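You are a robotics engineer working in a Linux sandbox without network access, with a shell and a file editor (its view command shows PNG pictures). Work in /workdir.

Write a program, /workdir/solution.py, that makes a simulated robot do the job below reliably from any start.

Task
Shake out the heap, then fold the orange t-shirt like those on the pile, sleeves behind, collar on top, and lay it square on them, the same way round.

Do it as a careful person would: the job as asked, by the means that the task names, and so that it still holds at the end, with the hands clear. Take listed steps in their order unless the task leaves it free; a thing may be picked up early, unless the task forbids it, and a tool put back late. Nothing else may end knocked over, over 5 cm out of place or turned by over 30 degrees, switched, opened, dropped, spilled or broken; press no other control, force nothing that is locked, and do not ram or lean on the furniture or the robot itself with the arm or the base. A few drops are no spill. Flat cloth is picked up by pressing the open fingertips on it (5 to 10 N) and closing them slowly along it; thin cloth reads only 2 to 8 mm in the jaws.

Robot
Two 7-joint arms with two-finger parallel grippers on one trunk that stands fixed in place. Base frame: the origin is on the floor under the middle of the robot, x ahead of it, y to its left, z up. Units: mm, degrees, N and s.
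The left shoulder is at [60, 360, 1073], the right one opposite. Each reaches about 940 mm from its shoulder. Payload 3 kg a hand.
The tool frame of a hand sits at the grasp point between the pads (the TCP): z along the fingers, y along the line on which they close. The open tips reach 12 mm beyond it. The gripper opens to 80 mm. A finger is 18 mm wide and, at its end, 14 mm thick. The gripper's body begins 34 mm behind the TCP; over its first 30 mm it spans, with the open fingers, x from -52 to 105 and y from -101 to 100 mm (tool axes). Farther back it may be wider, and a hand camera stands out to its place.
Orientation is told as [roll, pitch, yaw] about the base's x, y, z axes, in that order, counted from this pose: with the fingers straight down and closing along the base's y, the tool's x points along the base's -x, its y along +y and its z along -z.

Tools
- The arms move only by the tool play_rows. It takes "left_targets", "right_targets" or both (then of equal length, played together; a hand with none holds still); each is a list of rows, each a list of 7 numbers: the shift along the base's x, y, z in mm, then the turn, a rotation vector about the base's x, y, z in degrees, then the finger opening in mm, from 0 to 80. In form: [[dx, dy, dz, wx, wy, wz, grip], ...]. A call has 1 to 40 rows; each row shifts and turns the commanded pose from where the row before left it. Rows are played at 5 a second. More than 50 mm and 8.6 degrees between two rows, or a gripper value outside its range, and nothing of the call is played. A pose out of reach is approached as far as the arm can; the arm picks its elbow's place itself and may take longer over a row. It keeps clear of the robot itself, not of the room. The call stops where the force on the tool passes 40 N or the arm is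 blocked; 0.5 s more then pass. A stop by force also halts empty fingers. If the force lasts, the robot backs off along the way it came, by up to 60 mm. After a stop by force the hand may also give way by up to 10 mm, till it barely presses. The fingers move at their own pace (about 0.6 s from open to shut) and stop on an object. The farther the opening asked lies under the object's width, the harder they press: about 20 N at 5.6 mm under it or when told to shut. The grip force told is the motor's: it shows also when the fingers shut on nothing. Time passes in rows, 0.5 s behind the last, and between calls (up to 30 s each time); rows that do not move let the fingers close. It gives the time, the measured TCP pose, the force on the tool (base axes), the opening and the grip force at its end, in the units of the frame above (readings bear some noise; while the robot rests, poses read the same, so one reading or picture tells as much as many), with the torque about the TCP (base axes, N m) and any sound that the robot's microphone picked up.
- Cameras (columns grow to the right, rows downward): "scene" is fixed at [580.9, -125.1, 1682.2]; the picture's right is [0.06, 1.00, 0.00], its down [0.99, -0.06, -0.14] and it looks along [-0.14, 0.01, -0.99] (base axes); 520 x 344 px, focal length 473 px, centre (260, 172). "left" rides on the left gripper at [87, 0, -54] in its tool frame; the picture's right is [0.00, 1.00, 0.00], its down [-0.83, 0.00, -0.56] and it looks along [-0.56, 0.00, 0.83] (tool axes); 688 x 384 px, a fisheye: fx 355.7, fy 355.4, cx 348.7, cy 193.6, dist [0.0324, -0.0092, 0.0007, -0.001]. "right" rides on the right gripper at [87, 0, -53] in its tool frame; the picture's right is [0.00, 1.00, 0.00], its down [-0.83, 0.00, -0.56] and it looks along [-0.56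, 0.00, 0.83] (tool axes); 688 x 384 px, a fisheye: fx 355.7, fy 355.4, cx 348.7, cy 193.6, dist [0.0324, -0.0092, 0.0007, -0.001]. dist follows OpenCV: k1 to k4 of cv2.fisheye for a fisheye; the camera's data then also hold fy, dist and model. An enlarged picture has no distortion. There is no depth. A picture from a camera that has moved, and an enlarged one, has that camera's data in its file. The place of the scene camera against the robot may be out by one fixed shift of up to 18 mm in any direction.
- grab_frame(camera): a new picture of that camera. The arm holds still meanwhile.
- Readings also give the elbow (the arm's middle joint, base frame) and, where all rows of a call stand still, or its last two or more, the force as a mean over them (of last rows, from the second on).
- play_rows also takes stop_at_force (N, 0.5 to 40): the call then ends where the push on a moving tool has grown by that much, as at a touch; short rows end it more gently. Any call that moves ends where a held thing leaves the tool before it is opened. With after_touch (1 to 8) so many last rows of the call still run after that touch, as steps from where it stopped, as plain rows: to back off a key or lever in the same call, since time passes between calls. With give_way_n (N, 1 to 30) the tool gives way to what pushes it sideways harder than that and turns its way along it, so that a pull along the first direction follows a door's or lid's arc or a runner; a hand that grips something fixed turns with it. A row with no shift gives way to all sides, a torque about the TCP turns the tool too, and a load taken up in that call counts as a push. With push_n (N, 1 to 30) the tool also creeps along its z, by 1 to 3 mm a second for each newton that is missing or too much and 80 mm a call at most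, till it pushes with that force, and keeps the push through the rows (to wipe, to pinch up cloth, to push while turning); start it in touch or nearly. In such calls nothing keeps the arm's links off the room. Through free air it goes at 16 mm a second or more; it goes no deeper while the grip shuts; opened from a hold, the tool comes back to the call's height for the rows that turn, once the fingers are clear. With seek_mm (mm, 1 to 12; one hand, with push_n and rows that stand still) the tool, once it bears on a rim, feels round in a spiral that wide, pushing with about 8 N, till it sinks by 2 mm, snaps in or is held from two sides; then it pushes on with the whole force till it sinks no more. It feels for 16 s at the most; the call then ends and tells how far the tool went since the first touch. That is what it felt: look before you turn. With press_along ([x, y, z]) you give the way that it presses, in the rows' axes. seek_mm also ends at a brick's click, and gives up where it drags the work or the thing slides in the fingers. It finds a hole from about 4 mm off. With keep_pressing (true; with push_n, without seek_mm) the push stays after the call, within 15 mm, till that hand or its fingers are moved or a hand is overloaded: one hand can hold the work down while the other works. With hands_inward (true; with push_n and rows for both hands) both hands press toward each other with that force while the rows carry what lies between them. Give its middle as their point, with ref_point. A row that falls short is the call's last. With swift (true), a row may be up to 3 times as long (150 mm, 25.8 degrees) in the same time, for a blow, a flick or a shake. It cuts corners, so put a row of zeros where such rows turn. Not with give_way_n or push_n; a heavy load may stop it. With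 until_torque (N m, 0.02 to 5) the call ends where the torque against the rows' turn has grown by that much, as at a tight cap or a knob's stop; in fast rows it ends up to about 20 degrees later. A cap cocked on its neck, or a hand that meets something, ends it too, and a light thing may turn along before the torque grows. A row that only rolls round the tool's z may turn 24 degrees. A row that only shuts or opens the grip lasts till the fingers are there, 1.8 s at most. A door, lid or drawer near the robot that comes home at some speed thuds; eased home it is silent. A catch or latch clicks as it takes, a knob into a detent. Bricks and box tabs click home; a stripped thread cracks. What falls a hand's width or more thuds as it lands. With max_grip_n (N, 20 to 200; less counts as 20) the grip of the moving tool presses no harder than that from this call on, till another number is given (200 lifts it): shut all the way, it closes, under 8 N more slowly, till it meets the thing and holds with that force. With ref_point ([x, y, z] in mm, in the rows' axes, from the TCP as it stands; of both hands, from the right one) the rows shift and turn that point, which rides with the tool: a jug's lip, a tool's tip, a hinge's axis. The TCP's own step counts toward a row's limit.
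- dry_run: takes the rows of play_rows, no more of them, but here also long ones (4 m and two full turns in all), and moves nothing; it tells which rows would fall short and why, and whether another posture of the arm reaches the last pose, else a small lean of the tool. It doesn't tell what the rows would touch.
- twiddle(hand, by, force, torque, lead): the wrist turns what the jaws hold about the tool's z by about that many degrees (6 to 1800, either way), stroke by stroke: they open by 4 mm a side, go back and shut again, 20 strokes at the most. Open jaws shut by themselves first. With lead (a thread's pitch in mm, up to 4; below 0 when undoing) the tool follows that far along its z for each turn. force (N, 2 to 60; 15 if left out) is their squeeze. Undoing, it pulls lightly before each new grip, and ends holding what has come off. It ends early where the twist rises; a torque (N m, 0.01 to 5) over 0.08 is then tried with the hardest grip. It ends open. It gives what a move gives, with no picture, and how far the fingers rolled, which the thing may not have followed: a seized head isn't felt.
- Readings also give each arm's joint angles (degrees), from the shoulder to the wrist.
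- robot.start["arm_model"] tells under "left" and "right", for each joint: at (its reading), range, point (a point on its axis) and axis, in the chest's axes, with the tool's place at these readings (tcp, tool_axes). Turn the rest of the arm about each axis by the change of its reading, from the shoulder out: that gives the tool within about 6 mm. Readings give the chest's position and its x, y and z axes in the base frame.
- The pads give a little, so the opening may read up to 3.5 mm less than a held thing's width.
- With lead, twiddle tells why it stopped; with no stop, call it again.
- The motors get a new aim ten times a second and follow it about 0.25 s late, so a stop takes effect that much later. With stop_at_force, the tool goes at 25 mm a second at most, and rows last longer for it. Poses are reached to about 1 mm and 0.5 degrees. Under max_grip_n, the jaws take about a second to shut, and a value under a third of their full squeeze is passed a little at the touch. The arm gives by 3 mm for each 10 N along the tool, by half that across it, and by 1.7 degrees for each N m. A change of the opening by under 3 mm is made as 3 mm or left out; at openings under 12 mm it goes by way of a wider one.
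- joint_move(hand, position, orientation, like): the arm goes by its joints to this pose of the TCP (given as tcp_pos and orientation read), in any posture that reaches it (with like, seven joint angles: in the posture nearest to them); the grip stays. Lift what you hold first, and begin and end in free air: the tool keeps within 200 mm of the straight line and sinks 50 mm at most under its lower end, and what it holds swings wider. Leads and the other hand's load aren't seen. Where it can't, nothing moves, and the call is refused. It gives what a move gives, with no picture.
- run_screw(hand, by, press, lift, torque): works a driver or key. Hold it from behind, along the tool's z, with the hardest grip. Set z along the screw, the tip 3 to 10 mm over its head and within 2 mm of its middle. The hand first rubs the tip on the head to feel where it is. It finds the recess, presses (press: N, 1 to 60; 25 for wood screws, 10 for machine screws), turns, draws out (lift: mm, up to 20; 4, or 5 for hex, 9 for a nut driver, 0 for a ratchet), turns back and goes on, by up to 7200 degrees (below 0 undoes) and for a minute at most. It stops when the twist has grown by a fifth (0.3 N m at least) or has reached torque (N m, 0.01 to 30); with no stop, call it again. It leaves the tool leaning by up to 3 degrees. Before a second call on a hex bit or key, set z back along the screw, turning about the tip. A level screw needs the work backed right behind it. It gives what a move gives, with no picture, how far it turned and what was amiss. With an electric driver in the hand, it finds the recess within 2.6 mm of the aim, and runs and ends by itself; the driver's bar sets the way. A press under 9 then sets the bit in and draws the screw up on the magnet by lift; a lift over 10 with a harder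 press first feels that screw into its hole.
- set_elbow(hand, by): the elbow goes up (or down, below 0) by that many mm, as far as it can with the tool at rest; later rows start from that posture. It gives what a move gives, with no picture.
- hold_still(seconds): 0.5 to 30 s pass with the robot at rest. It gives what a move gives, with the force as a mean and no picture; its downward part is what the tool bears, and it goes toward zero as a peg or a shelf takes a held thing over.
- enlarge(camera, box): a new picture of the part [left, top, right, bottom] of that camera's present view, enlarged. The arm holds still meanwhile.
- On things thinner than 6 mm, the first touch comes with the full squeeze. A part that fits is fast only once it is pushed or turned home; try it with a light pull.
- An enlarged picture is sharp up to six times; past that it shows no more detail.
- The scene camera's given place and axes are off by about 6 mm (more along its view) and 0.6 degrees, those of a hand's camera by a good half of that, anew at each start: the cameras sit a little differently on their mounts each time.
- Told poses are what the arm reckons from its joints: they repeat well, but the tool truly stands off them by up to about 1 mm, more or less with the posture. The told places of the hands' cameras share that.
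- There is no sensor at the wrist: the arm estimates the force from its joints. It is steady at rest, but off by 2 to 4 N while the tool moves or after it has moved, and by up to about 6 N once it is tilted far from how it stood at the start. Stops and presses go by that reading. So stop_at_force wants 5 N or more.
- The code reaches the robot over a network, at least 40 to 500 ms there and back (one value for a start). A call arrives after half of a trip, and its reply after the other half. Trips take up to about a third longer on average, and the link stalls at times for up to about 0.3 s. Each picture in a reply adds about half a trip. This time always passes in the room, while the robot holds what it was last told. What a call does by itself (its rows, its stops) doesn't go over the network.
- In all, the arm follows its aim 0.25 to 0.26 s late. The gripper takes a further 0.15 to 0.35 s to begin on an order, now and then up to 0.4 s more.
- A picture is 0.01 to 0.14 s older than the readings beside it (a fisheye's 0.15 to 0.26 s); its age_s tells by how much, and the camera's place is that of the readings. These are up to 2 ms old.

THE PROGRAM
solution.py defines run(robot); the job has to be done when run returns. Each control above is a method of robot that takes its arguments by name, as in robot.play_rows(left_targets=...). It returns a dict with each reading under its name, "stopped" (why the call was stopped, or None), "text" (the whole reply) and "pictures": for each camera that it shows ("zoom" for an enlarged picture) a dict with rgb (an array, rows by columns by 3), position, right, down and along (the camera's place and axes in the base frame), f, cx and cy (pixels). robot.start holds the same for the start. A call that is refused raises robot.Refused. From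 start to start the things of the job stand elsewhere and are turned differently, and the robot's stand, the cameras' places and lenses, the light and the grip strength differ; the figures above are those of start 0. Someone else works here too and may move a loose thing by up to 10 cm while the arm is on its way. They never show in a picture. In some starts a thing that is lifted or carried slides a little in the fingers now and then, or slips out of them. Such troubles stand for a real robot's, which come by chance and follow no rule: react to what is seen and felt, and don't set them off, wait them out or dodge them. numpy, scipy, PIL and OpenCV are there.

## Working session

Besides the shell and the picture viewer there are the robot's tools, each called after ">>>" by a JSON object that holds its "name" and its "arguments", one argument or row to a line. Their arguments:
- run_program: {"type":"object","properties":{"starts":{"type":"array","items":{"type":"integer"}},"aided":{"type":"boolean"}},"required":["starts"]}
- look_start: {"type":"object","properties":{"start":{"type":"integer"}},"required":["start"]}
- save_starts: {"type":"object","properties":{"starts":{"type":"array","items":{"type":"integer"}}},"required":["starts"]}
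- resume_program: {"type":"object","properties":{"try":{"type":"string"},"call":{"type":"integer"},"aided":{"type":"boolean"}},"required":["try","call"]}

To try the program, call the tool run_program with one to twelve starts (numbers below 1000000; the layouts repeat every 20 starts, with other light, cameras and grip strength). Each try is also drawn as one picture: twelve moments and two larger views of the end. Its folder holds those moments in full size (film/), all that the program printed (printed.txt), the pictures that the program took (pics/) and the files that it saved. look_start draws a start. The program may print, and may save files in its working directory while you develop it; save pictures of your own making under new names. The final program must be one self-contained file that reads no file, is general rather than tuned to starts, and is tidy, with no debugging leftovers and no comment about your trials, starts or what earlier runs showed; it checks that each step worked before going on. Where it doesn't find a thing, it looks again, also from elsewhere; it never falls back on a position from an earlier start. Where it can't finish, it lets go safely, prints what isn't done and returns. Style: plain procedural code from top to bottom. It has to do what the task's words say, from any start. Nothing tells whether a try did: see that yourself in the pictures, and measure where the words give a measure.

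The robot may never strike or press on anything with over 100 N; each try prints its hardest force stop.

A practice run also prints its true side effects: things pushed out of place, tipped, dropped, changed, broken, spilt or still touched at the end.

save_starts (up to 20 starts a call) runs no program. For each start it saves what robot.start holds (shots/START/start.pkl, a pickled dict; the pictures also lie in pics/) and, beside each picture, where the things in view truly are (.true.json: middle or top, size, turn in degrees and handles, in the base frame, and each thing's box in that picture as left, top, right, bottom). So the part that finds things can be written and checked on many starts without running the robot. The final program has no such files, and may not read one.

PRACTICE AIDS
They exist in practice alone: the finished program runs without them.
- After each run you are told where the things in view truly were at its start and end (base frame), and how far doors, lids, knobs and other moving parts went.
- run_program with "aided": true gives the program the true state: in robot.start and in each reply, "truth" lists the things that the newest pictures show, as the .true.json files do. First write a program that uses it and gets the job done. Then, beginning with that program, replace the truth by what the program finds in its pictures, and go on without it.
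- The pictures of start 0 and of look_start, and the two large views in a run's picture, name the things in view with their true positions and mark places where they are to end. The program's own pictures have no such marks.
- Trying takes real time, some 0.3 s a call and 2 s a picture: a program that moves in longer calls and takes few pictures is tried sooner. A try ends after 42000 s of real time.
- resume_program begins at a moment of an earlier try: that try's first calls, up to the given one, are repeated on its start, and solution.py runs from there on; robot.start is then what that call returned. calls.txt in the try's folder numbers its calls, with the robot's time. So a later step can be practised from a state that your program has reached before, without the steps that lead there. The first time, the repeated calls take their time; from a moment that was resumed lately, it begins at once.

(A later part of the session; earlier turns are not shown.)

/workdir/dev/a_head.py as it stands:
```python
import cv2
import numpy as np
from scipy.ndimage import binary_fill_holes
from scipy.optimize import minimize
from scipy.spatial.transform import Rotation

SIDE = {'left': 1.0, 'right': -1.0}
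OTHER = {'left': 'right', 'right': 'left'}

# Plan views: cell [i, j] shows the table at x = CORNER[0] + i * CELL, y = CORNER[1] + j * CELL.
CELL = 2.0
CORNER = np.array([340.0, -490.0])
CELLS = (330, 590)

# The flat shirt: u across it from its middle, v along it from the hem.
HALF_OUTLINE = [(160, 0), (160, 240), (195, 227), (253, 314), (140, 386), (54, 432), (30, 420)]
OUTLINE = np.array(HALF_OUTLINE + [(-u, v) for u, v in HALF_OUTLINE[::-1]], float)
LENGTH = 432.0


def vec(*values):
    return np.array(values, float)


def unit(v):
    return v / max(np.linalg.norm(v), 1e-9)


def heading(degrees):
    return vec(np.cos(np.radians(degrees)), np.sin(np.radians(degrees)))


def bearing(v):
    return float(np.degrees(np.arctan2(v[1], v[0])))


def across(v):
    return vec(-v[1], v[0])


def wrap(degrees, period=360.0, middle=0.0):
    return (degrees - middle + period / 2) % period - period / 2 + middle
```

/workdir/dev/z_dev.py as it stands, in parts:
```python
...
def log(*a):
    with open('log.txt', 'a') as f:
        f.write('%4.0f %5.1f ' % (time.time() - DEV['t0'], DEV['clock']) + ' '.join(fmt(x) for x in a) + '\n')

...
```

```bash
cd /workdir; cat dev/sl.py; for k in 0 2 3 9 1 17 13 4 10 6 18 8; do echo "== $k"; grep -E "variant|strip |packet|sides \[|true |PINCH half|clamp |drawn| on \[|home |SETBACK|STOP|rope|posture" runs/015_start$k/log.txt | grep -v ' pic ' | cut -c6-170; done
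```

```text
"""short log: python3 dev/sl.py run [starts...]"""
import sys,re,glob
run=sys.argv[1]
ks=sys.argv[2:] or sorted((d.split('start')[1] for d in glob.glob(f'/workdir/runs/{run}_start*')),key=int)
for k in ks:
    out=[]
    for l in open(f'/workdir/runs/{run}_start{k}/log.txt'):
        m=re.match(r'\s*(\d+)\s+([\d.]+) (.*)',l)
        if not m: continue
        t=m.group(3)
        if t.startswith('   '):
            miss=[float(x) for x in re.findall(r'miss (\d+)',t)]
            if 'STOP' in t: out.append(t.strip()[:110])
            elif 'glide' in t and max(miss)>8: out.append('MISS %s %s'%(t.split()[0][:40],miss))
            continue
        if t.startswith(('pic ','STAGE','ends','hem ','span','END','origin')): continue
        out.append(('%d:'%float(m.group(2)) if not t.startswith('PINCH') else '')+t.replace('PINCH ','P ').replace('across','ac').replace('heap ','').replace('.0,',',')[:130])
    print('==',k,' | '.join(out))
== 0
  0.0 variant [one,80.0,20.0,7,0] [112,98]
 26.5 rope 471
 39.2     glide<shake_out<make_strip L [700,208,1171] miss 2 gap 2.3 F [-1,1,-2] J [3,19,13,79,-5,83,-66] R [700,-249,1170] miss 0 gap 4.9 F [-2,0,1] J [3,17,8,82,-2
 42.2     shake<shake_out<make_strip L [700,208,1171] miss 1 gap 2.3 F [-2,0,-1] J [3,19,13,79,-4,83,-67] R [701,-249,1170] miss 1 gap 4.9 F [-2,-1,0] J [4,17,8,81,-
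 46.5     glide<shake_out<make_strip L [440,206,760] miss 1 gap 2.3 F [-2,1,0] J [11,22,7,151,-17,8,-48] R [440,-245,760] miss 0 gap 4.7 F [-1,-1,0] J [11,20,4,154,-
 67.3     glide<lay_flat<make_strip L [500,147,1183] miss 0 gap 4.3 F [-2,0,-1] J [1,-14,22,117,5,77,-98] R [500,-216,1183] miss 1 gap 3.8 F [-1,0,-2] J [-4,-19,19,1
 69.5     shake<lay_flat<make_strip L [500,147,1184] miss 1 gap 4.3 F [-2,-1,1] J [2,-14,22,117,5,77,-98] R [500,-217,1184] miss 2 gap 3.8 F [-1,-1,0] J [-3,-19,19,1
 74.5     glide<lay_flat<make_strip L [845,148,764] miss 1 gap 4.3 F [-2,-1,1] J [7,71,14,56,-18,44,-97] R [846,-217,764] miss 1 gap 3.8 F [-1,2,-1] J [3,70,13,54,-1
106.2     glide<fold_sides<make_strip L [456,30.2,1146] miss 0 gap 5.0 F [-1,1,0] J [15,-9,24,117,4,71,-23] R [661,-270,1145] miss 1 gap 4.3 F [-1,0,-1] J [-6,9,15,9
108.5     shake<fold_sides<make_strip L [456,29.9,1146] miss 1 gap 5.0 F [-1,0,0] J [15,-9,24,117,4,72,-23] R [661,-270,1146] miss 1 gap 4.3 F [-1,-1,0] J [-6,9,15,9
113.0     glide<fold_sides<make_strip L [454,30.0,764] miss 1 gap 5.2 F [-1,1,0] J [26,30,12,132,-18,19,-7] R [636,-286,763] miss 1 gap 4.3 F [0,0,0] J [-5,37,11,118
118.3 strip [607,-98.0] -59 L,W 428 195 fill 0.964 top 763
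118.3 sides [[98,97],[96,92],[95,91],[92,96],[92,98]] boat [60.9,13.0]
118.3 true neck [211,5] [[-207,27],[-205,-58],[135,30],[127,-49]]
138.3 drawn [591,464,24.4] [576,305,5.0] [578,310,2.4] truth [[581,306],2.0]
153.8 PINCH half 20.0 80.0 7 [l,7.9] [r,7.6] 5.4s
175.8 packet [582,320] 0 L,W 223 207 fill 0.904 top 817
175.8 sides [[88,98],[98,100],[104,104]] boat [-38.7,8.2]
175.8 true neck [110,12] [[73,52],[83,-59],[51,5],[45,-21]]
175.8 on [[580,306],2.0]
195.7 packet [577,475] 27 L,W 221 208 fill 0.913 top 816
195.7 sides [[95,91],[101,98],[104,105]] boat [-38.2,12.6]
195.7 true neck [110,8] [[75,51],[78,-60],[50,4],[42,-21]]
195.7 home [[579,461],26.0]
228.6 variant [one,64.0,27.0,7,15] [120,100]
254.6 rope 403
259.7     glide<shake_out<make_strip L [680,440,1080] miss 1 gap 79.7 F [-1,0,-1] J [-40,16,36,100,-10,68,-1] R [706,-235,920] miss 0 gap 40.0 F [-2,0,0] J [16,29,-5
279.2 rope 444
291.6     glide<shake_out<make_strip L [700,196,1170] miss 0 gap 4.9 F [-2,0,-1] J [-25,28,53,78,-22,86,-41] R [700,-236,1170] miss 0 gap 5.0 F [0,0,-2] J [18,17,-8,
294.0     shake<shake_out<make_strip L [701,197,1170] miss 1 gap 4.9 F [-1,1,0] J [-26,28,54,78,-22,85,-41] R [700,-236,1170] miss 0 gap 3.4 F [-1,0,0] J [17,17,-8,8
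299.0     glide<shake_out<make_strip L [441,192,760] miss 1 gap 4.9 F [-2,1,0] J [-22,29,34,145,-58,18,-2] R [441,-232,761] miss 1 gap 3.4 F [1,-1,4] J [22,20,-2,153
308.4 posture left [-7.8,12.9,0.600,100,0.0,66.5,-7.4]
324.8     glide<lay_flat<make_strip L [760,138,1184] miss 1 gap 4.3 F [-2,-1,0] J [6,35,19,55,-11,86,-72] R [760,-207,1184] miss 1 gap 5.0 F [-1,0,1] J [18,33,-9,56,
327.1     shake<lay_flat<make_strip L [760,138,1183] miss 2 gap 4.3 F [-1,0,0] J [6,35,19,55,-11,86,-72] R [760,-207,1183] miss 1 gap 5.0 F [1,2,-1] J [19,33,-12,56,
331.5     glide<lay_flat<make_strip L [440,138,765] miss 1 gap 4.3 F [-1,-1,0] J [14,24,12,145,-24,13,-45] R [439,-207,764] miss 1 gap 5.0 F [-1,1,0] J [29,20,-5,152
361.1     glide<lay_flat<make_strip L [760,142,1184] miss 1 gap 4.0 F [-1,0,-2] J [3,35,25,55,-14,86,-70] R [760,-213,1183] miss 0 gap 3.8 F [-1,-1,-2] J [12,32,0,57
363.4     shake<lay_flat<make_strip L [760,142,1184] miss 0 gap 4.0 F [0,1,-1] J [3,35,24,56,-14,86,-70] R [760,-212,1183] miss 1 gap 3.8 F [-1,1,-1] J [11,32,1,57,-
367.9     glide<lay_flat<make_strip L [440,143,764] miss 1 gap 4.0 F [-1,0,0] J [7,24,17,145,-30,13,-40] R [440,-212,764] miss 1 gap 3.6 F [-1,0,1] J [20,20,1,152,-2
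405.1     glide<fold_sides<make_strip L [767,33.6,1146] miss 1 gap 5.0 F [-2,0,-1] J [5,43,36,54,-25,77,-86] R [620,-300,1146] miss 1 gap 4.5 F [-1,-1,-1] J [-2,0,8,
407.5     shake<fold_sides<make_strip L [767,33.4,1146] miss 0 gap 5.0 F [-1,2,-1] J [6,43,35,54,-25,77,-86] R [621,-299,1146] miss 1 gap 4.5 F [-2,0,-1] J [-1,0,8,1
412.4     glide<fold_sides<make_strip L [806,11.8,763] miss 1 gap 5.0 F [-2,-1,0] J [11,74,26,54,-34,43,-82] R [624,-302,764] miss 1 gap 4.5 F [-2,0,0] J [-1,34,6,12
418.6 strip [650,-100] 61 L,W 428 218 fill 0.943 top 776
418.6 sides [[93,106],[101,103],[107,108],[111,107],[102,109]] boat [56.9,-30.3]
418.6 true neck [217,-14] [[-202,62],[-197,-78],[142,26],[68,77]]
439.7 drawn [591,464,24.4] [565,313,5.0] [564,317,2.4] truth [[566,314],2.0]
456.0 PINCH half 27.0 64.0 7 [l,7.2] [r,6.3] 4.8s
481.3 posture left [4.6,12.8,0.200,86.7,2.5,110,5.1]
481.3 packet [568,322] 3 L,W 228 231 fill 0.867 top 822
481.3 sides [[92,107],[118,112],[97,115]] boat [-33.6,-36.0]
481.3 true neck [120,-21] [[43,85],[44,-81],[41,-9],[20,104]]
481.3 on [[566,314],2.0]
501.1 packet [580,467] 28 L,W 227 224 fill 0.894 top 821
501.1 sides [[100,101],[114,107],[101,113]] boat [-33.9,-30.9]
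501.1 true neck [118,-17] [[43,91],[42,-77],[40,-3],[13,85]]
501.1 home [[577,461],26.0]
== 2
  0.0 variant [one,80.0,34.0,7,0] [120,100]
 24.4 rope 466
 37.8     glide<shake_out<make_strip L [700,206,1170] miss 1 gap 4.0 F [-1,-2,2] J [3,19,14,79,-4,83,-71] R [700,-246,1170] miss 1 gap 5.7 F [0,1,-1] J [2,17,10,82,-
 40.1     shake<shake_out<make_strip L [700,206,1171] miss 1 gap 4.0 F [-2,1,2] J [3,19,14,79,-4,83,-71] R [700,-246,1170] miss 0 gap 5.7 F [-1,0,-1] J [2,17,10,82,-
 44.3     glide<shake_out<make_strip L [440,203,759] miss 1 gap 3.8 F [0,-1,0] J [12,22,7,151,-18,8,-51] R [440,-242,761] miss 1 gap 5.7 F [3,1,1] J [10,20,4,153,-12
 65.1     glide<lay_flat<make_strip L [500,150,1183] miss 0 gap 3.6 F [0,-2,1] J [2,-15,21,117,5,77,-121] R [500,-220,1184] miss 1 gap 3.1 F [2,1,0] J [-9,-20,23,121
 67.3     shake<lay_flat<make_strip L [500,150,1183] miss 0 gap 3.6 F [1,-2,2] J [3,-14,20,117,5,76,-121] R [501,-220,1184] miss 1 gap 3.1 F [0,2,1] J [-10,-20,24,12
 72.2     glide<lay_flat<make_strip L [845,151,765] miss 1 gap 3.6 F [-1,-2,2] J [7,71,13,54,-17,46,-121] R [844,-221,764] miss 1 gap 3.1 F [1,2,0] J [1,70,17,55,-19
103.3     glide<fold_sides<make_strip L [457,34.7,1147] miss 1 gap 3.6 F [-3,-2,1] J [18,-9,20,117,3,72,-23] R [676,-266,1146] miss 0 gap 4.4 F [1,-2,-1] J [-10,12,2
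105.5     shake<fold_sides<make_strip L [458,34.9,1147] miss 1 gap 3.6 F [1,-1,0] J [18,-9,20,117,3,72,-23] R [676,-265,1146] miss 1 gap 4.4 F [1,2,0] J [-10,12,21,9
110.1     glide<fold_sides<make_strip L [453,32.8,765] miss 1 gap 3.6 F [1,1,1] J [28,29,10,133,-16,19,-9] R [637,-289,763] miss 1 gap 4.4 F [3,2,0] J [-9,37,15,118,
115.2 strip [609,-98.0] -59 L,W 430 205 fill 0.976 top 766
115.2 sides [[97,100],[102,102],[100,101],[101,101],[100,100]] boat [60.5,10.2]
115.2 true neck [208,5] [[-208,37],[-212,-71],[117,25],[125,-33]]
136.1 drawn [648,446,-1.9] [592,306,-1.9] [595,307,-2.7] truth [[597,307],-4.0]
152.1 PINCH half 34.0 80.0 7 [l,7.3] [r,7.8] 5.3s
178.6 packet [601,312] -4 L,W 229 221 fill 0.918 top 823
178.6 sides [[95,105],[106,108],[111,111]] boat [-40.0,7.7]
178.6 true neck [111,3] [[72,65],[85,-73],[38,-8],[57,0]]
178.6 on [[597,307],-4.0]
198.1 packet [644,457] 0 L,W 227 222 fill 0.917 top 823
198.1 sides [[99,103],[107,107],[109,113]] boat [-38.0,8.6]
198.1 true neck [113,0] [[75,64],[85,-76],[39,-10],[59,-2]]
198.1 home [[640,449],-1.0]
224.3 variant [again,50.0,20.0,7,15] [105,95]
252.3 rope 391
257.2     glide<shake_out<make_strip L [679,440,1081] miss 1 gap 80.0 F [-3,0,2] J [-30,14,25,100,-6,67,-3] R [674,-255,920] miss 1 gap 40.3 F [2,0,0] J [8,23,1,111,
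283.8 rope 430
302.0     glide<shake_out<make_strip L [700,188,1170] miss 1 gap 3.6 F [1,-2,1] J [-22,27,50,77,-20,85,-69] R [699,-229,1170] miss 1 gap 6.7 F [2,0,0] J [5,17,8,81,-
304.9     shake<shake_out<make_strip L [700,188,1170] miss 1 gap 3.6 F [1,0,0] J [-21,26,49,77,-19,85,-70] R [699,-228,1171] miss 1 gap 6.7 F [1,1,0] J [5,17,8,81,-2
309.1     glide<shake_out<make_strip L [439,184,760] miss 1 gap 3.6 F [0,0,1] J [-16,28,31,146,-54,17,-31] R [441,-224,762] miss 2 gap 6.7 F [3,0,5] J [14,21,4,152,-
317.9 posture left [-7.4,13.2,0.200,99.8,-0.100,67.5,-7.2]
== 3
  0.0 variant [again,50.0,20.0,7,0] [105,95]
 22.0 rope 469
 38.1     glide<shake_out<make_strip L [701,207,1170] miss 1 gap 5.3 F [1,1,2] J [-3,20,20,78,-7,83,-87] R [700,-251,1169] miss 3 gap 3.3 F [-1,2,0] J [4,17,7,82,-2,
 40.8     shake<shake_out<make_strip L [701,208,1171] miss 1 gap 5.3 F [0,0,2] J [-3,20,20,78,-7,83,-87] R [700,-249,1170] miss 2 gap 3.3 F [-1,0,-2] J [4,17,7,82,-2
 45.0     glide<shake_out<make_strip L [440,204,760] miss 0 gap 5.3 F [2,0,1] J [7,22,10,150,-25,9,-64] R [440,-244,762] miss 2 gap 3.3 F [0,1,4] J [12,20,3,154,-8,6
 75.0     glide<lay_flat<make_strip L [501,140,1183] miss 1 gap 5.9 F [1,0,1] J [-5,-14,28,116,7,77,-95] R [500,-208,1183] miss 1 gap 4.6 F [0,2,-1] J [-2,-19,19,121
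 77.8     shake<lay_flat<make_strip L [501,140,1183] miss 0 gap 5.9 F [1,0,1] J [-6,-15,30,116,7,77,-95] R [500,-209,1183] miss 0 gap 4.6 F [0,2,0] J [-2,-18,18,121,
 81.9     glide<lay_flat<make_strip L [844,139,766] miss 2 gap 5.9 F [0,1,1] J [5,72,19,54,-23,45,-92] R [845,-210,764] miss 1 gap 5.0 F [-1,1,0] J [4,70,12,56,-14,4
113.1     glide<fold_sides<make_strip L [451,24.4,1146] miss 0 gap 5.3 F [2,-2,1] J [8,-9,30,117,5,72,-23] R [648,-276,1146] miss 0 gap 4.0 F [0,0,-1] J [-5,6,14,100
115.0     shake<fold_sides<make_strip L [452,24.2,1147] miss 1 gap 5.3 F [0,1,1] J [9,-9,30,117,5,72,-23] R [648,-275,1147] miss 1 gap 4.0 F [-1,0,-1] J [-5,6,14,100
119.4     glide<fold_sides<make_strip L [455,27.6,764] miss 1 gap 5.6 F [2,-2,3] J [20,31,16,131,-25,21,-2] R [635,-283,764] miss 0 gap 4.0 F [3,2,0] J [-4,36,11,118
124.1 strip [609,-96.0] -59 L,W 418 186 fill 0.971 top 764
124.1 sides [[92,94],[92,89],[89,89],[88,91],[91,93]] boat [64.0,9.5]
124.1 true neck [208,-5] [[-214,26],[-211,-52],[124,27],[131,-58]]
141.1 drawn [624,390,32.7] [625,240,7.7] [623,241,5.7] truth [[631,241],5.0]
153.5 PINCH half 20.0 50.0 7 [l,7.3] [r,6.6] 4.1s
162.6 PINCH half 32.0 70.0 7 [l,7.9] [r,7.6] 5.1s
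183.3 packet [612,245] 7 L,W 226 206 fill 0.917 top 815
183.3 sides [[88,98],[97,101],[104,102]] boat [-38.1,4.3]
183.3 true neck [114,-2] [[93,49],[78,-39],[45,12],[67,-23]]
183.3 on [[631,241],5.0]
200.4 packet [598,389] 36 L,W 227 207 fill 0.917 top 815
200.4 sides [[90,98],[97,101],[105,103]] boat [-39.2,3.9]
200.4 true neck [113,-5] [[91,47],[75,-42],[43,10],[66,-26]]
200.4 home [[618,388],34.0]
ake_off_pile(packet)
== 9
  0.0 variant [clamp,50.0,20.0,7,0] [112,105]
 30.4 rope 456
 43.2     glide<shake_out<make_strip L [700,202,1171] miss 1 gap 3.4 F [-4,0,0] J [2,20,15,78,-5,83,-72] R [700,-241,1170] miss 1 gap 4.2 F [0,1,0] J [6,17,5,81,-1,8
 45.4     shake<shake_out<make_strip L [700,202,1171] miss 0 gap 3.4 F [-1,0,-1] J [2,19,15,78,-5,83,-72] R [700,-242,1170] miss 0 gap 4.2 F [0,0,-1] J [6,17,5,81,-1
 49.4     glide<shake_out<make_strip L [440,198,760] miss 1 gap 3.4 F [0,1,0] J [12,22,7,150,-19,8,-51] R [440,-239,761] miss 1 gap 4.3 F [1,0,1] J [15,20,1,153,-7,6
 69.9     glide<lay_flat<make_strip L [761,137,1183] miss 1 gap 4.2 F [-2,0,0] J [4,35,23,55,-14,86,-91] R [760,-208,1183] miss 1 gap 4.2 F [1,1,1] J [4,33,14,56,-8,
 72.0     shake<lay_flat<make_strip L [760,137,1183] miss 1 gap 4.2 F [-2,0,-1] J [4,35,23,56,-13,85,-91] R [760,-208,1183] miss 0 gap 4.2 F [2,2,0] J [4,33,14,56,-8
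 76.2     glide<lay_flat<make_strip L [440,139,765] miss 2 gap 4.1 F [-2,0,2] J [10,24,15,145,-28,13,-63] R [440,-207,764] miss 1 gap 4.1 F [1,1,0] J [9,21,8,151,-19
103.0     glide<lay_flat<make_strip L [500,156,1184] miss 1 gap 7.4 F [-1,0,-1] J [-4,-16,26,117,7,77,-27] R [500,-226,1182] miss 1 gap 2.5 F [1,0,-1] J [-8,-20,22,1
105.0     shake<lay_flat<make_strip L [500,156,1184] miss 0 gap 7.4 F [-2,0,0] J [-4,-16,25,117,7,77,-27] R [500,-226,1182] miss 0 gap 2.5 F [2,0,-1] J [-10,-20,23,1
109.1     glide<lay_flat<make_strip L [844,157,764] miss 1 gap 7.4 F [-1,1,2] J [4,71,18,55,-22,46,-23] R [844,-227,764] miss 1 gap 2.5 F [2,1,-1] J [1,70,16,55,-18,
138.4 rope 473
148.6     glide<shake_out<make_strip L [701,212,1170] miss 1 gap 4.3 F [-2,1,-2] J [-9,20,28,79,-9,83,-41] R [700,-251,1170] miss 0 gap 2.2 F [0,0,0] J [10,17,0,82,0
150.6     shake<shake_out<make_strip L [700,211,1170] miss 1 gap 4.3 F [-1,2,0] J [-10,21,30,79,-10,83,-41] R [700,-251,1171] miss 1 gap 2.2 F [2,0,-1] J [10,16,0,82
154.6     glide<shake_out<make_strip L [440,208,760] miss 1 gap 4.2 F [-1,0,0] J [0,23,14,150,-34,10,-12] R [440,-247,759] miss 1 gap 2.2 F [2,2,1] J [16,20,0,154,-1
175.5     glide<lay_flat<make_strip L [500,137,1182] miss 1 gap 2.3 F [-1,0,-1] J [-22,-18,43,116,12,78,-71] R [500,-207,1182] miss 1 gap 5.7 F [0,1,0] J [15,-17,4,1
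177.4     shake<lay_flat<make_strip L [500,137,1184] miss 1 gap 2.3 F [-2,-1,-2] J [-23,-18,44,115,13,78,-72] R [501,-207,1183] miss 1 gap 5.7 F [0,2,0] J [15,-17,4,
182.2     glide<lay_flat<make_strip L [846,138,764] miss 1 gap 2.3 F [-2,0,0] J [0,74,28,54,-36,46,-59] R [845,-208,764] miss 1 gap 5.7 F [0,1,0] J [10,69,2,55,-2,49
201.9     glide<fold_sides<make_strip L [660,78.2,1146] miss 0 gap 4.3 F [-1,0,-1] J [-14,27,51,81,-21,81,-83] R [470,-224,1146] miss 1 gap 5.4 F [0,0,-1] J [21,-23,
204.6     shake<fold_sides<make_strip L [659,77.8,1146] miss 1 gap 4.3 F [-1,2,-2] J [-14,27,52,81,-21,82,-83] R [469,-224,1147] miss 1 gap 5.4 F [1,1,-2] J [21,-23,
209.7     glide<fold_sides<make_strip L [634,91.5,764] miss 1 gap 4.3 F [-1,1,-1] J [-8,50,35,103,-42,40,-69] R [457,-217,764] miss 1 gap 5.5 F [2,0,3] J [23,21,-2,1
219.4 strip [619,-92.0] 60 L,W 422 201 fill 0.941 top 771
219.4 sides [[101,101],[97,97],[89,97],[92,100],[94,100]] boat [55.0,-9.2]
219.4 true neck [212,10] [[-214,70],[-205,-43],[135,36],[124,-27]]
< truncated lines 161-331 >
...1,-1,1] J [4,35,23,56,-13,86,-88] R [760,-208,1183] miss 1 gap 3.5 F [0,2,0] J [5,33,12,56,-7,
125.3     glide<lay_flat<make_strip L [441,137,764] miss 1 gap 4.1 F [0,-1,0] J [10,24,15,145,-29,13,-59] R [440,-208,764] miss 1 gap 3.2 F [2,3,2] J [12,21,6,152,-1
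147.8    STOP pinch_once<pinch<lay_flat a move was stopped: stopped in row 9 (left hand): the held thing left the tool; the commanded pose is now the measured one [l
160.2     glide<lay_flat<make_strip L [759,145,1183] miss 2 gap 8.4 F [-1,-2,0] J [2,36,27,54,-16,88,-21] R [760,-216,1184] miss 2 gap 3.2 F [2,1,0] J [0,33,19,57,-1
163.2     shake<lay_flat<make_strip L [760,147,1183] miss 1 gap 8.4 F [0,0,2] J [2,36,26,54,-15,88,-22] R [760,-218,1183] miss 2 gap 3.2 F [0,1,1] J [0,33,19,57,-10,
168.4     glide<lay_flat<make_strip L [440,148,765] miss 1 gap 8.4 F [1,0,2] J [4,24,19,145,-34,14,10] R [440,-217,764] miss 0 gap 3.2 F [2,1,2] J [6,21,10,151,-25,9
203.7 rope 442
210.2     glide<shake_out<make_strip L [681,439,1080] miss 1 gap 80.0 F [-2,-1,1] J [-26,14,20,100,-5,67,-4] R [662,-231,921] miss 1 gap 40.0 F [2,1,1] J [-4,23,17,1
231.0 rope 440
248.3     glide<shake_out<make_strip L [700,192,1170] miss 1 gap 3.8 F [2,-1,-1] J [-17,24,41,78,-16,84,-68] R [700,-234,1170] miss 1 gap 4.1 F [0,0,-1] J [-2,18,17,
251.3     shake<shake_out<make_strip L [700,194,1170] miss 1 gap 3.8 F [0,-1,0] J [-18,24,43,78,-16,84,-68] R [700,-233,1170] miss 0 gap 4.1 F [0,1,-1] J [-2,18,16,8
255.6     glide<shake_out<make_strip L [440,189,759] miss 1 gap 3.8 F [0,1,1] J [-9,25,24,147,-46,14,-34] R [440,-230,760] miss 1 gap 4.1 F [3,0,2] J [6,21,8,152,-21
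275.9    STOP pinch_once<pinch<lay_flat a move was stopped: stopped in row 5 (left hand): the force on the tool passed its limit at 41 N (the readings are from after
287.6     glide<lay_flat<make_strip L [759,138,1183] miss 1 gap 5.5 F [-1,-2,0] J [-8,40,47,55,-30,89,-71] R [760,-208,1183] miss 0 gap 3.5 F [0,2,0] J [-3,34,26,56,
290.1     shake<lay_flat<make_strip L [759,138,1183] miss 0 gap 5.5 F [0,0,-1] J [-9,41,49,55,-31,89,-71] R [760,-208,1183] miss 0 gap 3.5 F [1,0,1] J [-3,34,25,56,-
294.5     glide<lay_flat<make_strip L [439,139,765] miss 1 gap 5.5 F [1,1,0] J [-15,30,36,142,-55,21,-30] R [440,-208,765] miss 1 gap 3.2 F [3,0,2] J [-1,22,16,150,-
302.6 posture left [-7.6,13.0,0.400,100,-0.300,66.8,-7.1]
305.1 posture right [28.4,10.9,1.0,68.8,6.4,112,31.0]
327.9     glide<lay_flat<make_strip L [759,148,1184] miss 1 gap 4.1 F [-1,-2,1] J [3,36,25,55,-15,88,-107] R [760,-218,1184] miss 1 gap 3.5 F [1,3,1] J [10,34,3,54,-
330.3     shake<lay_flat<make_strip L [759,148,1184] miss 1 gap 4.1 F [1,-2,-1] J [3,35,24,55,-14,87,-107] R [760,-218,1184] miss 0 gap 3.5 F [0,2,1] J [9,34,4,54,-2
334.7     glide<lay_flat<make_strip L [440,148,764] miss 0 gap 3.8 F [0,-2,-1] J [8,24,16,146,-31,13,-78] R [440,-218,764] miss 1 gap 3.5 F [3,2,2] J [18,20,1,153,-3
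365.3     glide<fold_sides<make_strip L [630,112,1146] miss 1 gap 4.3 F [1,-1,0] J [-7,13,34,93,-8,76,-32] R [793,-207,1147] miss 2 gap 4.6 F [0,1,0] J [2,37,16,56,-
367.6     shake<fold_sides<make_strip L [631,112,1146] miss 0 gap 4.3 F [-1,0,-2] J [-6,13,34,93,-7,76,-32] R [792,-207,1147] miss 1 gap 4.6 F [1,1,0] J [2,37,16,56,
372.4     glide<fold_sides<make_strip L [626,110,764] miss 0 gap 4.3 F [-1,-2,0] J [1,44,23,109,-29,34,-18] R [804,-200,764] miss 1 gap 4.6 F [2,0,0] J [4,64,12,64,-
377.6 strip [656,-89.0] -60 L,W 424 189 fill 0.939 top 773
377.6 sides [[93,84],[92,83],[90,95],[91,92],[95,89]] boat [58.1,2.3]
377.6 true neck [205,-13] [[-220,65],[-203,-39],[98,57],[128,-25]]
397.7 drawn [616,393,21.4] [602,274,5.0] [612,275,2.3] truth [[616,276],2.0]
414.3 PINCH half 34.0 70.0 16 [l,7.0] [r,7.0] 5.1s
440.3 posture left [7.8,23.1,0.200,72.0,4.2,115,9.2]
440.3 packet [609,274] 5 L,W 223 221 fill 0.867 top 821
440.3 sides [[93,86],[108,106],[106,111]] boat [-40.6,4.2]
440.3 true neck [110,-17] [[59,100],[91,-33],[66,-8],[58,-7]]
440.3 on [[616,276],2.0]
459.9 packet [606,394] 25 L,W 223 222 fill 0.867 top 821
459.9 sides [[92,87],[110,108],[106,112]] boat [-41.5,2.7]
459.9 true neck [110,-17] [[56,99],[91,-33],[66,-10],[57,-7]]
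459.9 home [[613,395],23.0]
== 6
  0.0 variant [clamp,50.0,20.0,7,0] [112,105]
 21.7 rope 400
 26.1     glide<shake_out<make_strip L [680,440,1080] miss 1 gap 80.0 F [-1,-1,3] J [-4,13,-4,100,1,67,-8] R [683,-247,921] miss 1 gap 40.2 F [2,-2,-2] J [5,25,6,108
 48.1 rope 463
 59.4     glide<shake_out<make_strip L [700,207,1171] miss 1 gap 2.9 F [0,-1,1] J [-3,20,21,78,-7,83,-104] R [700,-247,1171] miss 1 gap 3.4 F [3,1,-2] J [1,17,11,82,
 61.4     shake<shake_out<make_strip L [700,207,1171] miss 1 gap 2.9 F [-1,-1,2] J [-3,20,21,79,-7,83,-103] R [700,-246,1171] miss 0 gap 3.4 F [2,0,-1] J [1,17,11,82
 65.4     glide<shake_out<make_strip L [441,202,760] miss 1 gap 2.9 F [0,0,4] J [6,22,11,150,-26,9,-80] R [441,-243,760] miss 1 gap 3.2 F [4,0,2] J [9,21,5,153,-14,7
 87.0     glide<lay_flat<make_strip L [760,137,1183] miss 1 gap 2.1 F [-1,-3,0] J [2,36,27,55,-16,86,-67] R [759,-208,1183] miss 1 gap 3.8 F [3,1,-2] J [4,32,13,57,-
 89.1     shake<lay_flat<make_strip L [760,137,1184] miss 1 gap 2.1 F [-1,-1,1] J [2,36,26,54,-16,87,-67] R [760,-208,1184] miss 1 gap 3.8 F [2,0,0] J [4,33,13,56,-7
 93.5     glide<lay_flat<make_strip L [440,138,764] miss 0 gap 2.1 F [1,-2,3] J [6,25,18,144,-33,14,-35] R [439,-208,765] miss 1 gap 3.6 F [3,0,-1] J [11,20,8,152,-1
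113.8     glide<lay_flat<make_strip L [501,137,1183] miss 1 gap 4.7 F [-1,-1,0] J [-21,-17,42,116,12,78,-70] R [502,-207,1183] miss 2 gap 2.3 F [2,1,0] J [-14,-20,29
116.5     shake<lay_flat<make_strip L [500,137,1184] miss 2 gap 4.7 F [-1,-2,-1] J [-19,-17,41,116,12,78,-70] R [501,-207,1183] miss 1 gap 2.3 F [2,-2,-2] J [-15,-20
121.3     glide<lay_flat<make_strip L [846,138,764] miss 1 gap 4.8 F [-1,-2,2] J [1,74,27,54,-34,45,-59] R [845,-208,766] miss 2 gap 2.3 F [0,-1,0] J [-1,71,21,55,-2
142.5     glide<lay_flat<make_strip L [759,145,1185] miss 2 gap 3.8 F [-1,-1,0] J [-5,37,38,56,-23,87,-62] R [760,-216,1184] miss 1 gap 5.1 F [3,1,0] J [4,33,13,56,-
144.8     shake<lay_flat<make_strip L [760,145,1184] miss 1 gap 3.8 F [-1,-2,0] J [-6,38,40,56,-24,87,-61] R [760,-216,1183] miss 0 gap 5.1 F [3,-1,-2] J [4,33,13,57
149.8     glide<lay_flat<make_strip L [441,147,764] miss 1 gap 3.8 F [-1,-2,1] J [-7,27,28,144,-46,17,-24] R [441,-217,765] miss 1 gap 4.9 F [1,1,1] J [10,20,7,152,-
169.7     glide<fold_sides<make_strip L [782,28.2,1146] miss 1 gap 3.2 F [-2,0,0] J [-1,49,52,53,-40,76,-82] R [612,-295,1146] miss 2 gap 3.8 F [3,0,-1] J [-18,-1,24
172.4     shake<fold_sides<make_strip L [781,27.5,1146] miss 1 gap 3.2 F [-1,-1,0] J [-2,49,54,53,-41,77,-81] R [611,-296,1146] miss 1 gap 3.8 F [3,1,-2] J [-17,-1,2
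177.2     glide<fold_sides<make_strip L [807,13.0,764] miss 0 gap 3.2 F [-3,-2,2] J [5,78,39,52,-50,47,-77] R [623,-303,765] miss 1 gap 3.8 F [1,2,-3] J [-13,36,17,1
183.3 strip [648,-102] 62 L,W 430 192 fill 0.947 top 775
183.3 sides [[95,97],[97,94],[92,94],[86,97],[80,94]] boat [54.7,1.7]
183.3 true neck [218,6] [[-214,34],[-209,-46],[136,27],[102,-59]]
202.1 drawn [623,386,25.5] [613,261,5.0] [618,260,2.4] truth [[625,263],2.0]
216.3 PINCH half 20.0 50.0 7 [l,0.0] [r,4.5] 4.1s
223.3 PINCH half 24.0 70.0 9 [l,7.0] 4.7s
235.4 clamp left 8.7
246.1 clamp right 8.2
266.7 posture left [9.2,23.4,0.200,71.2,5.0,115,10.1]
266.7 packet [614,248] 7 L,W 237 220 fill 0.891 top 819
266.7 sides [[103,84],[105,103],[112,110]] boat [-39.1,12.1]
266.7 true neck [121,18] [[77,78],[70,-76],[77,-5],[48,-1]]
266.7 on [[625,263],2.0]
284.0 packet [613,373] 30 L,W 236 220 fill 0.892 top 819
284.0 sides [[100,88],[105,105],[112,110]] boat [-39.5,9.3]
284.0 true neck [121,17] [[76,76],[73,-76],[79,-7],[48,-4]]
284.0 home [[619,387],27.0]
== 18
  0.0 variant [one,64.0,27.0,7,15] [112,98]
 27.3 rope 414
 33.0     glide<shake_out<make_strip L [680,440,1080] miss 0 gap 79.9 F [1,-1,0] J [-1,13,-7,100,2,67,-8] R [678,-240,920] miss 1 gap 40.5 F [3,0,2] J [1,24,11,109,-
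 44.2     pinch<shake_out<make_strip R [588,-78.0,787] miss 1 gap 63.9 F [0,-1,2] J [2,39,26,114,-29,34,-55]
 63.0 rope 476
 77.0     glide<shake_out<make_strip L [701,211,1171] miss 1 gap 3.1 F [0,-1,-1] J [-1,19,17,79,-5,82,-94] R [701,-253,1170] miss 2 gap 2.7 F [2,0,1] J [-2,17,14,82,
 80.1     shake<shake_out<make_strip L [700,212,1171] miss 1 gap 3.1 F [0,-1,0] J [-1,19,17,80,-5,82,-94] R [701,-254,1171] miss 1 gap 2.7 F [0,1,2] J [-2,17,13,82,-
 84.5     glide<shake_out<make_strip L [440,208,760] miss 0 gap 3.1 F [1,0,1] J [8,22,8,151,-22,9,-73] R [440,-248,760] miss 1 gap 2.7 F [1,-1,4] J [6,21,6,153,-17,6
113.8     glide<lay_flat<make_strip L [760,137,1183] miss 0 gap 3.7 F [1,0,0] J [3,35,25,55,-15,86,-69] R [759,-207,1184] miss 1 gap 3.7 F [1,0,0] J [3,33,16,56,-9,9
116.9     shake<lay_flat<make_strip L [760,138,1183] miss 0 gap 3.7 F [-1,-1,0] J [3,35,25,55,-14,86,-69] R [760,-208,1184] miss 1 gap 3.7 F [1,0,-1] J [2,33,16,56,-
121.5     glide<lay_flat<make_strip L [440,137,765] miss 1 gap 3.7 F [2,0,-1] J [7,24,18,145,-31,14,-39] R [440,-207,764] miss 1 gap 3.7 F [1,0,1] J [7,21,10,151,-22
146.1     glide<fold_sides<make_strip L [780,25.8,1146] miss 2 gap 5.1 F [0,-1,-1] J [5,44,37,54,-27,73,-86] R [625,-298,1147] miss 2 gap 3.4 F [1,0,0] J [-22,2,29,1
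149.2     shake<fold_sides<make_strip L [780,24.0,1146] miss 2 gap 4.8 F [2,-1,-1] J [6,44,36,54,-26,73,-86] R [625,-299,1147] miss 1 gap 3.4 F [1,0,1] J [-22,2,28,1
154.2     glide<fold_sides<make_strip L [804,9.8,764] miss 1 gap 5.1 F [0,-1,1] J [11,74,26,54,-35,43,-81] R [625,-300,764] miss 0 gap 3.4 F [1,0,2] J [-16,37,20,120
159.7 strip [649,-101] 60 L,W 425 198 fill 0.949 top 762
159.7 sides [[91,100],[100,92],[98,92],[91,97],[90,99]] boat [60.6,5.4]
159.7 true neck [212,8] [[-210,33],[-205,-64],[143,31],[109,-44]]
181.5 drawn [617,389,12.5] [596,281,5.0] [601,283,1.2] truth [[608,283],2.0]
198.5 PINCH half 27.0 64.0 7 [l,7.1] [r,7.8] 5.6s
227.9 posture left [7.5,22.3,-0.100,72.8,4.0,115,8.1]
227.9 packet [604,279] 2 L,W 233 198 fill 0.925 top 822
227.9 sides [[88,86],[97,91],[97,99]] boat [-35.1,9.3]
227.9 true neck [115,17] [[64,47],[59,-32],[62,20],[56,-8]]
227.9 on [[608,283],2.0]
249.5 packet [611,389] 14 L,W 232 198 fill 0.924 top 822
249.5 sides [[90,86],[99,92],[98,100]] boat [-34.3,10.0]
249.5 true neck [117,14] [[65,47],[60,-32],[64,19],[57,-8]]
249.5 home [[615,391],14.0]
284.1 variant [one,70.0,34.0,16,0] [120,100]
289.8 posture right [28.3,10.6,1.2,69.3,6.3,111,31.1]
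313.1 rope 380
318.9     glide<shake_out<make_strip L [679,440,1080] miss 1 gap 79.9 F [0,-1,1] J [-5,13,-3,100,1,67,-8] R [698,-249,920] miss 1 gap 39.8 F [1,0,2] J [15,27,-6,104,
341.5 rope 492
355.6     glide<shake_out<make_strip L [701,220,1170] miss 1 gap 1.7 F [1,-1,0] J [-2,19,17,80,-5,82,-82] R [700,-259,1170] miss 0 gap 2.0 F [2,0,0] J [10,16,-1,82,0
358.1     shake<shake_out<make_strip L [701,220,1170] miss 1 gap 1.7 F [-1,-2,0] J [-2,19,18,80,-6,82,-82] R [701,-259,1170] miss 1 gap 2.0 F [1,0,1] J [9,16,-1,82,0
362.6     glide<shake_out<make_strip L [440,215,760] miss 1 gap 1.7 F [1,-2,2] J [8,22,8,151,-22,8,-60] R [440,-256,760] miss 0 gap 2.0 F [1,0,2] J [15,20,0,154,0,6,
383.6     pinch<lay_flat<make_strip R [700,-38.6,784] miss 1 gap 77.9 F [2,0,0] J [14,53,16,83,-17,46,-101]
403.6     glide<lay_flat<make_strip L [760,137,1182] miss 1 gap 3.4 F [0,-2,-1] J [2,36,28,55,-17,86,-104] R [760,-207,1183] miss 0 gap 4.1 F [1,1,1] J [6,33,11,56,-
406.1     shake<lay_flat<make_strip L [760,137,1182] miss 1 gap 3.4 F [1,-1,0] J [2,36,28,56,-16,86,-104] R [760,-207,1182] miss 1 gap 4.1 F [2,0,-1] J [5,33,11,56,-
410.6     glide<lay_flat<make_strip L [440,137,765] miss 1 gap 3.1 F [1,-2,0] J [6,25,18,145,-33,14,-73] R [440,-207,765] miss 1 gap 4.1 F [2,0,2] J [13,20,6,151,-15
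== 8
  0.0 variant [again,50.0,20.0,7,15] [120,100]
 23.4 rope 436
 29.2     glide<shake_out<make_strip L [681,439,1081] miss 2 gap 80.1 F [0,0,0] J [1,14,-9,100,2,67,-9] R [651,-244,920] miss 1 gap 40.0 F [0,-1,-1] J [1,20,10,115,-
 57.3 rope 486
 75.5     glide<shake_out<make_strip L [700,216,1169] miss 1 gap 3.9 F [0,-1,0] J [6,18,8,80,-3,82,-49] R [700,-258,1169] miss 1 gap 2.8 F [-2,-1,0] J [-4,17,16,83,-
 78.3     shake<shake_out<make_strip L [699,218,1169] miss 2 gap 3.9 F [-1,-1,1] J [6,18,8,80,-3,82,-49] R [699,-258,1170] miss 1 gap 2.8 F [-1,-2,0] J [-3,17,15,82,
 82.4     glide<shake_out<make_strip L [440,213,760] miss 1 gap 3.9 F [1,-2,1] J [13,21,5,152,-11,7,-34] R [440,-253,761] miss 1 gap 2.8 F [0,0,-1] J [4,21,7,153,-20
103.4     glide<lay_flat<make_strip L [760,147,1183] miss 1 gap 1.7 F [0,-1,-1] J [7,35,17,54,-10,87,-71] R [760,-218,1183] miss 0 gap 5.0 F [-2,1,-2] J [-1,33,20,57
105.4     shake<lay_flat<make_strip L [760,147,1184] miss 1 gap 1.7 F [0,-1,-1] J [7,35,17,54,-10,87,-71] R [760,-218,1184] miss 1 gap 5.0 F [-2,-1,-1] J [-1,33,20,5
109.7     glide<lay_flat<make_strip L [439,148,763] miss 1 gap 1.7 F [0,-1,1] J [14,23,11,146,-22,11,-46] R [440,-217,764] miss 1 gap 4.8 F [0,1,0] J [4,21,11,151,-2
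131.4     glide<lay_flat<make_strip L [499,148,1182] miss 1 gap 2.0 F [-2,0,-1] J [-4,-15,26,117,7,77,-66] R [501,-217,1183] miss 1 gap 3.6 F [-1,1,-2] J [-30,-24,40
133.5     shake<lay_flat<make_strip L [499,146,1183] miss 2 gap 2.0 F [0,0,-1] J [-3,-15,26,117,6,77,-66] R [500,-217,1182] miss 1 gap 3.6 F [0,1,-2] J [-30,-24,40,1
137.7     glide<lay_flat<make_strip L [845,148,764] miss 1 gap 2.0 F [0,-1,0] J [5,71,17,56,-22,44,-63] R [846,-216,765] miss 1 gap 3.6 F [0,0,-1] J [-6,74,30,53,-35
156.6     glide<fold_sides<make_strip L [677,74.9,1146] miss 1 gap 4.8 F [0,0,0] J [1,26,32,76,-13,82,-88] R [458,-224,1145] miss 1 gap 5.3 F [1,0,-2] J [-14,-29,28,
158.7     shake<fold_sides<make_strip L [676,74.1,1146] miss 1 gap 4.8 F [-1,0,-1] J [1,26,32,76,-13,82,-88] R [458,-224,1146] miss 1 gap 5.3 F [-1,0,-1] J [-15,-29,
163.2     glide<fold_sides<make_strip L [636,97.6,763] miss 1 gap 4.8 F [0,-2,0] J [2,45,23,105,-28,35,-77] R [453,-222,765] miss 1 gap 5.3 F [1,-1,-2] J [-3,22,16,1
174.5 posture right [24.7,11.0,5.2,68.8,6.3,112,31.5]
174.5 strip [625,-94.0] 60 L,W 430 205 fill 0.961 top 762
174.5 sides [[102,102],[101,104],[100,100],[101,97],[102,96]] boat [59.5,-2.9]
174.5 true neck [215,12] [[-218,76],[-201,-37],[134,51],[120,-25]]
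192.6 drawn [616,437,27.6] [606,272,5.0] [606,275,3.9] truth [[615,274],2.0]
205.8 PINCH half 20.0 50.0 7 [l,4.2] [r,6.2] 4.1s
214.9 PINCH half 32.0 70.0 7 [l,7.3] [r,7.3] 4.7s
241.8 posture left [7.6,23.3,0.600,71.6,4.1,115,8.7]
241.8 packet [590,281] 4 L,W 234 203 fill 0.938 top 820
241.8 sides [[94,101],[98,101],[101,100]] boat [-38.5,-7.4]
241.8 true neck [115,3] [[86,60],[64,-20],[34,14],[52,-14]]
241.8 on [[615,274],2.0]
260.1 packet [584,435] 33 L,W 236 203 fill 0.934 top 820
260.1 sides [[102,97],[100,100],[100,101]] boat [-38.8,-5.5]
260.1 true neck [114,-3] [[86,56],[63,-23],[33,12],[51,-16]]
260.1 home [[609,436],29.0]
```

```bash
cd /workdir; cat > dev/sp.py <<'E'
"""packet summary: python3 dev/sp.py run [starts]"""
import sys,re,glob
run=sys.argv[1]
ks=sys.argv[2:] or sorted((d.split('start')[1] for d in glob.glob(f'/workdir/runs/{run}_start*')),key=int)
for k in ks:
    print('==',k)
    for l in open(f'/workdir/runs/{run}_start{k}/log.txt'):
        m=re.match(r'\s*(\d+)\s+([\d.]+) (.*)',l)
        if not m: continue
        t=m.group(3)
        if t.startswith(('variant','strip','packet','sides','true')): print(('\n%d '%float(m.group(2)) if t.startswith(('strip','packet')) else ' ')+t.replace('.0,',',').replace('.0]',']'),end='')
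        elif t.startswith(('PINCH half','clamp','on ','home ','SETBACK')): print(' |',t[:60],end='')
    print()
E
python3 dev/sp.py 015 9 1 17 13 4; for k in 0 2 3 9 1 17 13 4 10 6 18 8; do ls runs/015_start$k | grep -E "placed|back|slant|hang3" | tr '\n' ' '; echo; done | head -3
```

```text
== 9
 variant [clamp,50,20,7,0] [112,105]
219 strip [619,-92] 60 L,W 422 201 fill 0.941 top 771 sides [[101,101],[97,97],[89,97],[92,100],[94,100]] boat [55,-9.2] true neck [212,10] [[-214,70],[-205,-43],[135,36],[124,-27]] | PINCH half 20.0 50.0 7 [l,6.0] [r,3.1] 4.4s | clamp left 8.9 | clamp right 8.4
294 packet [549,357] -5 L,W 232 235 fill 0.882 top 819 sides [[102,97],[112,110],[117,118]] boat [-47,-3] true neck [116,6] [[81,70],[84,-117],[68,-6],[65,19]] | on [[565,356],-10.0]
312 packet [573,424] 0 L,W 233 235 fill 0.886 top 818 sides [[94,104],[112,112],[116,118]] boat [-46.6,-7.3] true neck [116,9] [[78,72],[88,-116],[69,-5],[63,20]] | home [[589,422],-3.0]
== 1
 variant [one,64,27,7,15] [120,100]
137 strip [648,-100] 60 L,W 425 190 fill 0.964 top 762 sides [[93,95],[95,90],[93,91],[90,96],[88,94]] boat [60.4,-4.1] true neck [221,-3] [[-201,31],[-202,-44],[145,38],[112,-35]] | PINCH half 27.0 64.0 7 [l,7.8] [r,7.5] 5.1s
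196 packet [558,417] -28 L,W 230 192 fill 0.934 top 821 sides [[89,87],[93,93],[97,97]] boat [-29.5,0.980] true neck [113,8] [[40,37],[55,-28],[48,42],[43,-12]] | on [[555,425],-31.0]
216 packet [600,453] -24 L,W 230 192 fill 0.933 top 820 sides [[90,84],[93,93],[98,97]] boat [-29.6,1.6] true neck [114,7] [[40,38],[55,-28],[49,42],[43,-11]] | home [[596,462],-27.0] variant [one,70,34,16,0] [105,95]
== 17
 variant [again,50,20,7,15] [105,95]
180 strip [657,-104] 58 L,W 426 192 fill 0.959 top 770 sides [[93,96],[96,93],[95,94],[93,95],[86,94]] boat [64.1,-10] true neck [215,9] [[-203,33],[-201,-54],[142,30],[91,-17]] | PINCH half 20.0 50.0 7 [l,4.5] [r,4.8] 4.7s | PINCH half 32.0 70.0 7 [l,7.3] [r,7.6] 4.6s
242 packet [591,299] 5 L,W 233 192 fill 0.920 top 826 sides [[86,95],[95,92],[90,95]] boat [-30.2,-9.5] true neck [112,12] [[38,22],[47,-42],[51,26],[38,-2]] | on [[595,287],2.0]
260 packet [579,443] 31 L,W 234 193 fill 0.917 top 826 sides [[87,95],[96,92],[90,96]] boat [-31.9,-10.7] true neck [112,11] [[37,24],[46,-41],[50,27],[37,-2]] | home [[587,430],28.0]
== 13
 variant [clamp,50,20,7,15] [112,105]
260 strip [620,-93] 61 L,W 421 196 fill 0.923 top 775 sides [[99,79],[91,98],[81,95],[93,89],[99,89]] boat [65.2,-18] true neck [211,5] [[-206,95],[-192,-26],[122,61],[137,-29]] | PINCH half 20.0 50.0 7 [l,6.7] [r,7.0] 4.8s | clamp left 8.0 | clamp right 8.6
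345 packet [619,261] 5 L,W 222 210 fill 0.899 top 829 sides [[86,99],[95,102],[106,105]] boat [-31.1,-18.8] true neck [108,-9] [[61,75],[94,-49],[39,16],[54,-3]] | on [[620,260],3.0]
362 packet [644,392] 12 L,W 222 210 fill 0.901 top 828 sides [[84,101],[96,103],[107,105]] boat [-30.1,-20.8] true neck [109,-8] [[60,78],[94,-48],[38,16],[55,-3]] | home [[645,390],11.0]
== 4
 variant [one,80,14,7,15] [112,98]
240 strip [644,-91] -60 L,W 421 191 fill 0.925 top 769 sides [[96,72],[92,77],[90,90],[94,97],[96,92]] boat [65.2,9.4] true neck [206,-1] [[-212,48],[-204,-32],[120,42],[138,-29]] | PINCH half 14.0 80.0 7 [l,7.5] [r,3.8] 5.8s
301 packet [569,397] -27 L,W 228 213 fill 0.892 top 819 sides [[92,85],[100,102],[109,109]] boat [-34.1,5.4] true neck [106,-13] [[60,43],[70,-67],[66,-8],[66,-14]] | on [[553,396],-22.0]
321 packet [633,489] -21 L,W 227 213 fill 0.895 top 819 sides [[94,81],[102,103],[108,108]] boat [-34.2,7.7] true neck [105,-14] [[61,44],[69,-66],[65,-8],[65,-13]] | home [[616,488],-18.0]
17_hang3_left.pkl 18_hang3_right.pkl 20_placed.pkl 21_slant_left.pkl 23_back.pkl 47_hang3_left.pkl 48_hang3_right.pkl 50_placed.pkl 51_slant_left.pkl 53_back.pkl 
17_hang3_left.pkl 18_hang3_right.pkl 20_placed.pkl 21_slant_left.pkl 23_back.pkl 
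19_hang3_left.pkl 20_hang3_right.pkl 22_placed.pkl 23_slant_left.pkl 25_back.pkl 
```

```bash
cd /workdir; cat dev/vw.py; BOX=50,210,400,560 python3 dev/vw.py 5 320 '015_start0/*_back.pkl' '015_start2/*_back.pkl' '015_start3/*_back.pkl' '015_start9/*_back.pkl' '015_start1/*_back.pkl' '015_start17/*_back.pkl' '015_start13/*_back.pkl' '015_start4/*_back.pkl' '015_start10/*_back.pkl' '015_start6/*_back.pkl' '015_start18/*_back.pkl' '015_start8/*_back.pkl'
```

```text
"""Viewing helpers: from vw import *"""
import sys,glob,pickle,re,os
sys.path.insert(0,'/workdir/dev')
from mont import mont
class Setback(Exception): pass
exec(open('/workdir/dev/a_head.py').read()); exec(open('/workdir/dev/b_see.py').read())
def show(p,mask,lie=None,txt='',pts=(),z=744,box=(20,290,60,400)):
    im=plan_view(p,z)[0].astype(np.uint8)[...,::-1].copy()
    if mask is not None: cv2.drawContours(im,cv2.findContours(mask.astype(np.uint8),cv2.RETR_LIST,cv2.CHAIN_APPROX_NONE)[0],-1,(0,255,0),1)
    if lie is not None:
        n=heading(lie[3])
        for pc in (cut(OUTLINE,n,lie[4]),cut(OUTLINE,-n,-lie[4])):
            if len(pc)>2: cv2.polylines(im,[np.int32(((on_table(lie,pc)-CORNER)/CELL)[:,::-1]*16)],True,(255,0,0),1,cv2.LINE_AA,shift=4)
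    for k,q in enumerate(pts): cv2.circle(im,tuple(np.int32((np.array(q[:2])-CORNER)/CELL)[::-1].tolist()),2,(255,255,255) if k<2 else (0,0,0),-1)
    im=im[box[0]:box[1],box[2]:box[3]][::-1,::-1].copy(); cv2.putText(im,txt,(3,14),0,0.45,(0,0,0),1)
    return im
def load(f): return pickle.load(open(f,'rb'))
def tile(f,box=(20,290,60,400),outline=False):
    p,T=load(f)[:2]; txt=re.sub(r'.*runs/\d+_start','',f)[:-4]
    if re.search('_(left|right|scene|zoom).pkl',f):
        im=p['rgb'][...,::-1].copy(); cv2.putText(im,txt,(3,20),0,0.7,(255,255,255),2); return im
    try: m=orange_patch(p,746)[0] if outline else None
    except Exception: m=None
    return show(p,m,None,txt,pts=T.get('small',{}).get('own_corners',[]) or [],z=746,box=box)
if __name__=='__main__':
    if os.path.exists('/tmp/m.png'): os.remove('/tmp/m.png')
    files=[f for a in sys.argv[3:] for f in sorted(glob.glob('/workdir/runs/'+a+'*.pkl'))]
    box=tuple(map(int,os.environ.get('BOX','20,290,60,400').split(',')))
    mont([tile(f,box) for f in files],'/tmp/m.png',int(sys.argv[1]),int(sys.argv[2]))Traceback (most recent call last):
  File "/workdir/dev/vw.py", line 29, in <module>
    mont([tile(f,box) for f in files],'/tmp/m.png',int(sys.argv[1]),int(sys.argv[2]))
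    ~~~~^^^^^^^^^^^^^^^^^^^^^^^^^^^^^^^^^^^^^^^^^^^^^^^^^^^^^^^^^^^^^^^^^^^^^^^^^^^^^
  File "/workdir/dev/mont.py", line 15, in mont
    cv2.imwrite(out,np.vstack(rows))
                    ~~~~~~~~~^^^^^^
    return _nx.concatenate(arrs, 0, dtype=dtype, casting=casting)
           ~~~~~~~~~~~~~~~^^^^^^^^^^^^^^^^^^^^^^^^^^^^^^^^^^^^^^^
ValueError: need at least one array to concatenate
```

```bash
cd /workdir; A=""; for k in 0 2 3 9 1 17 13 4 10 6 18 8; do A="$A 015_start$k/*_back"; done; set -f; BOX=45,215,390,570 python3 dev/vw.py 5 360 $A
```

```text
(no output)
```

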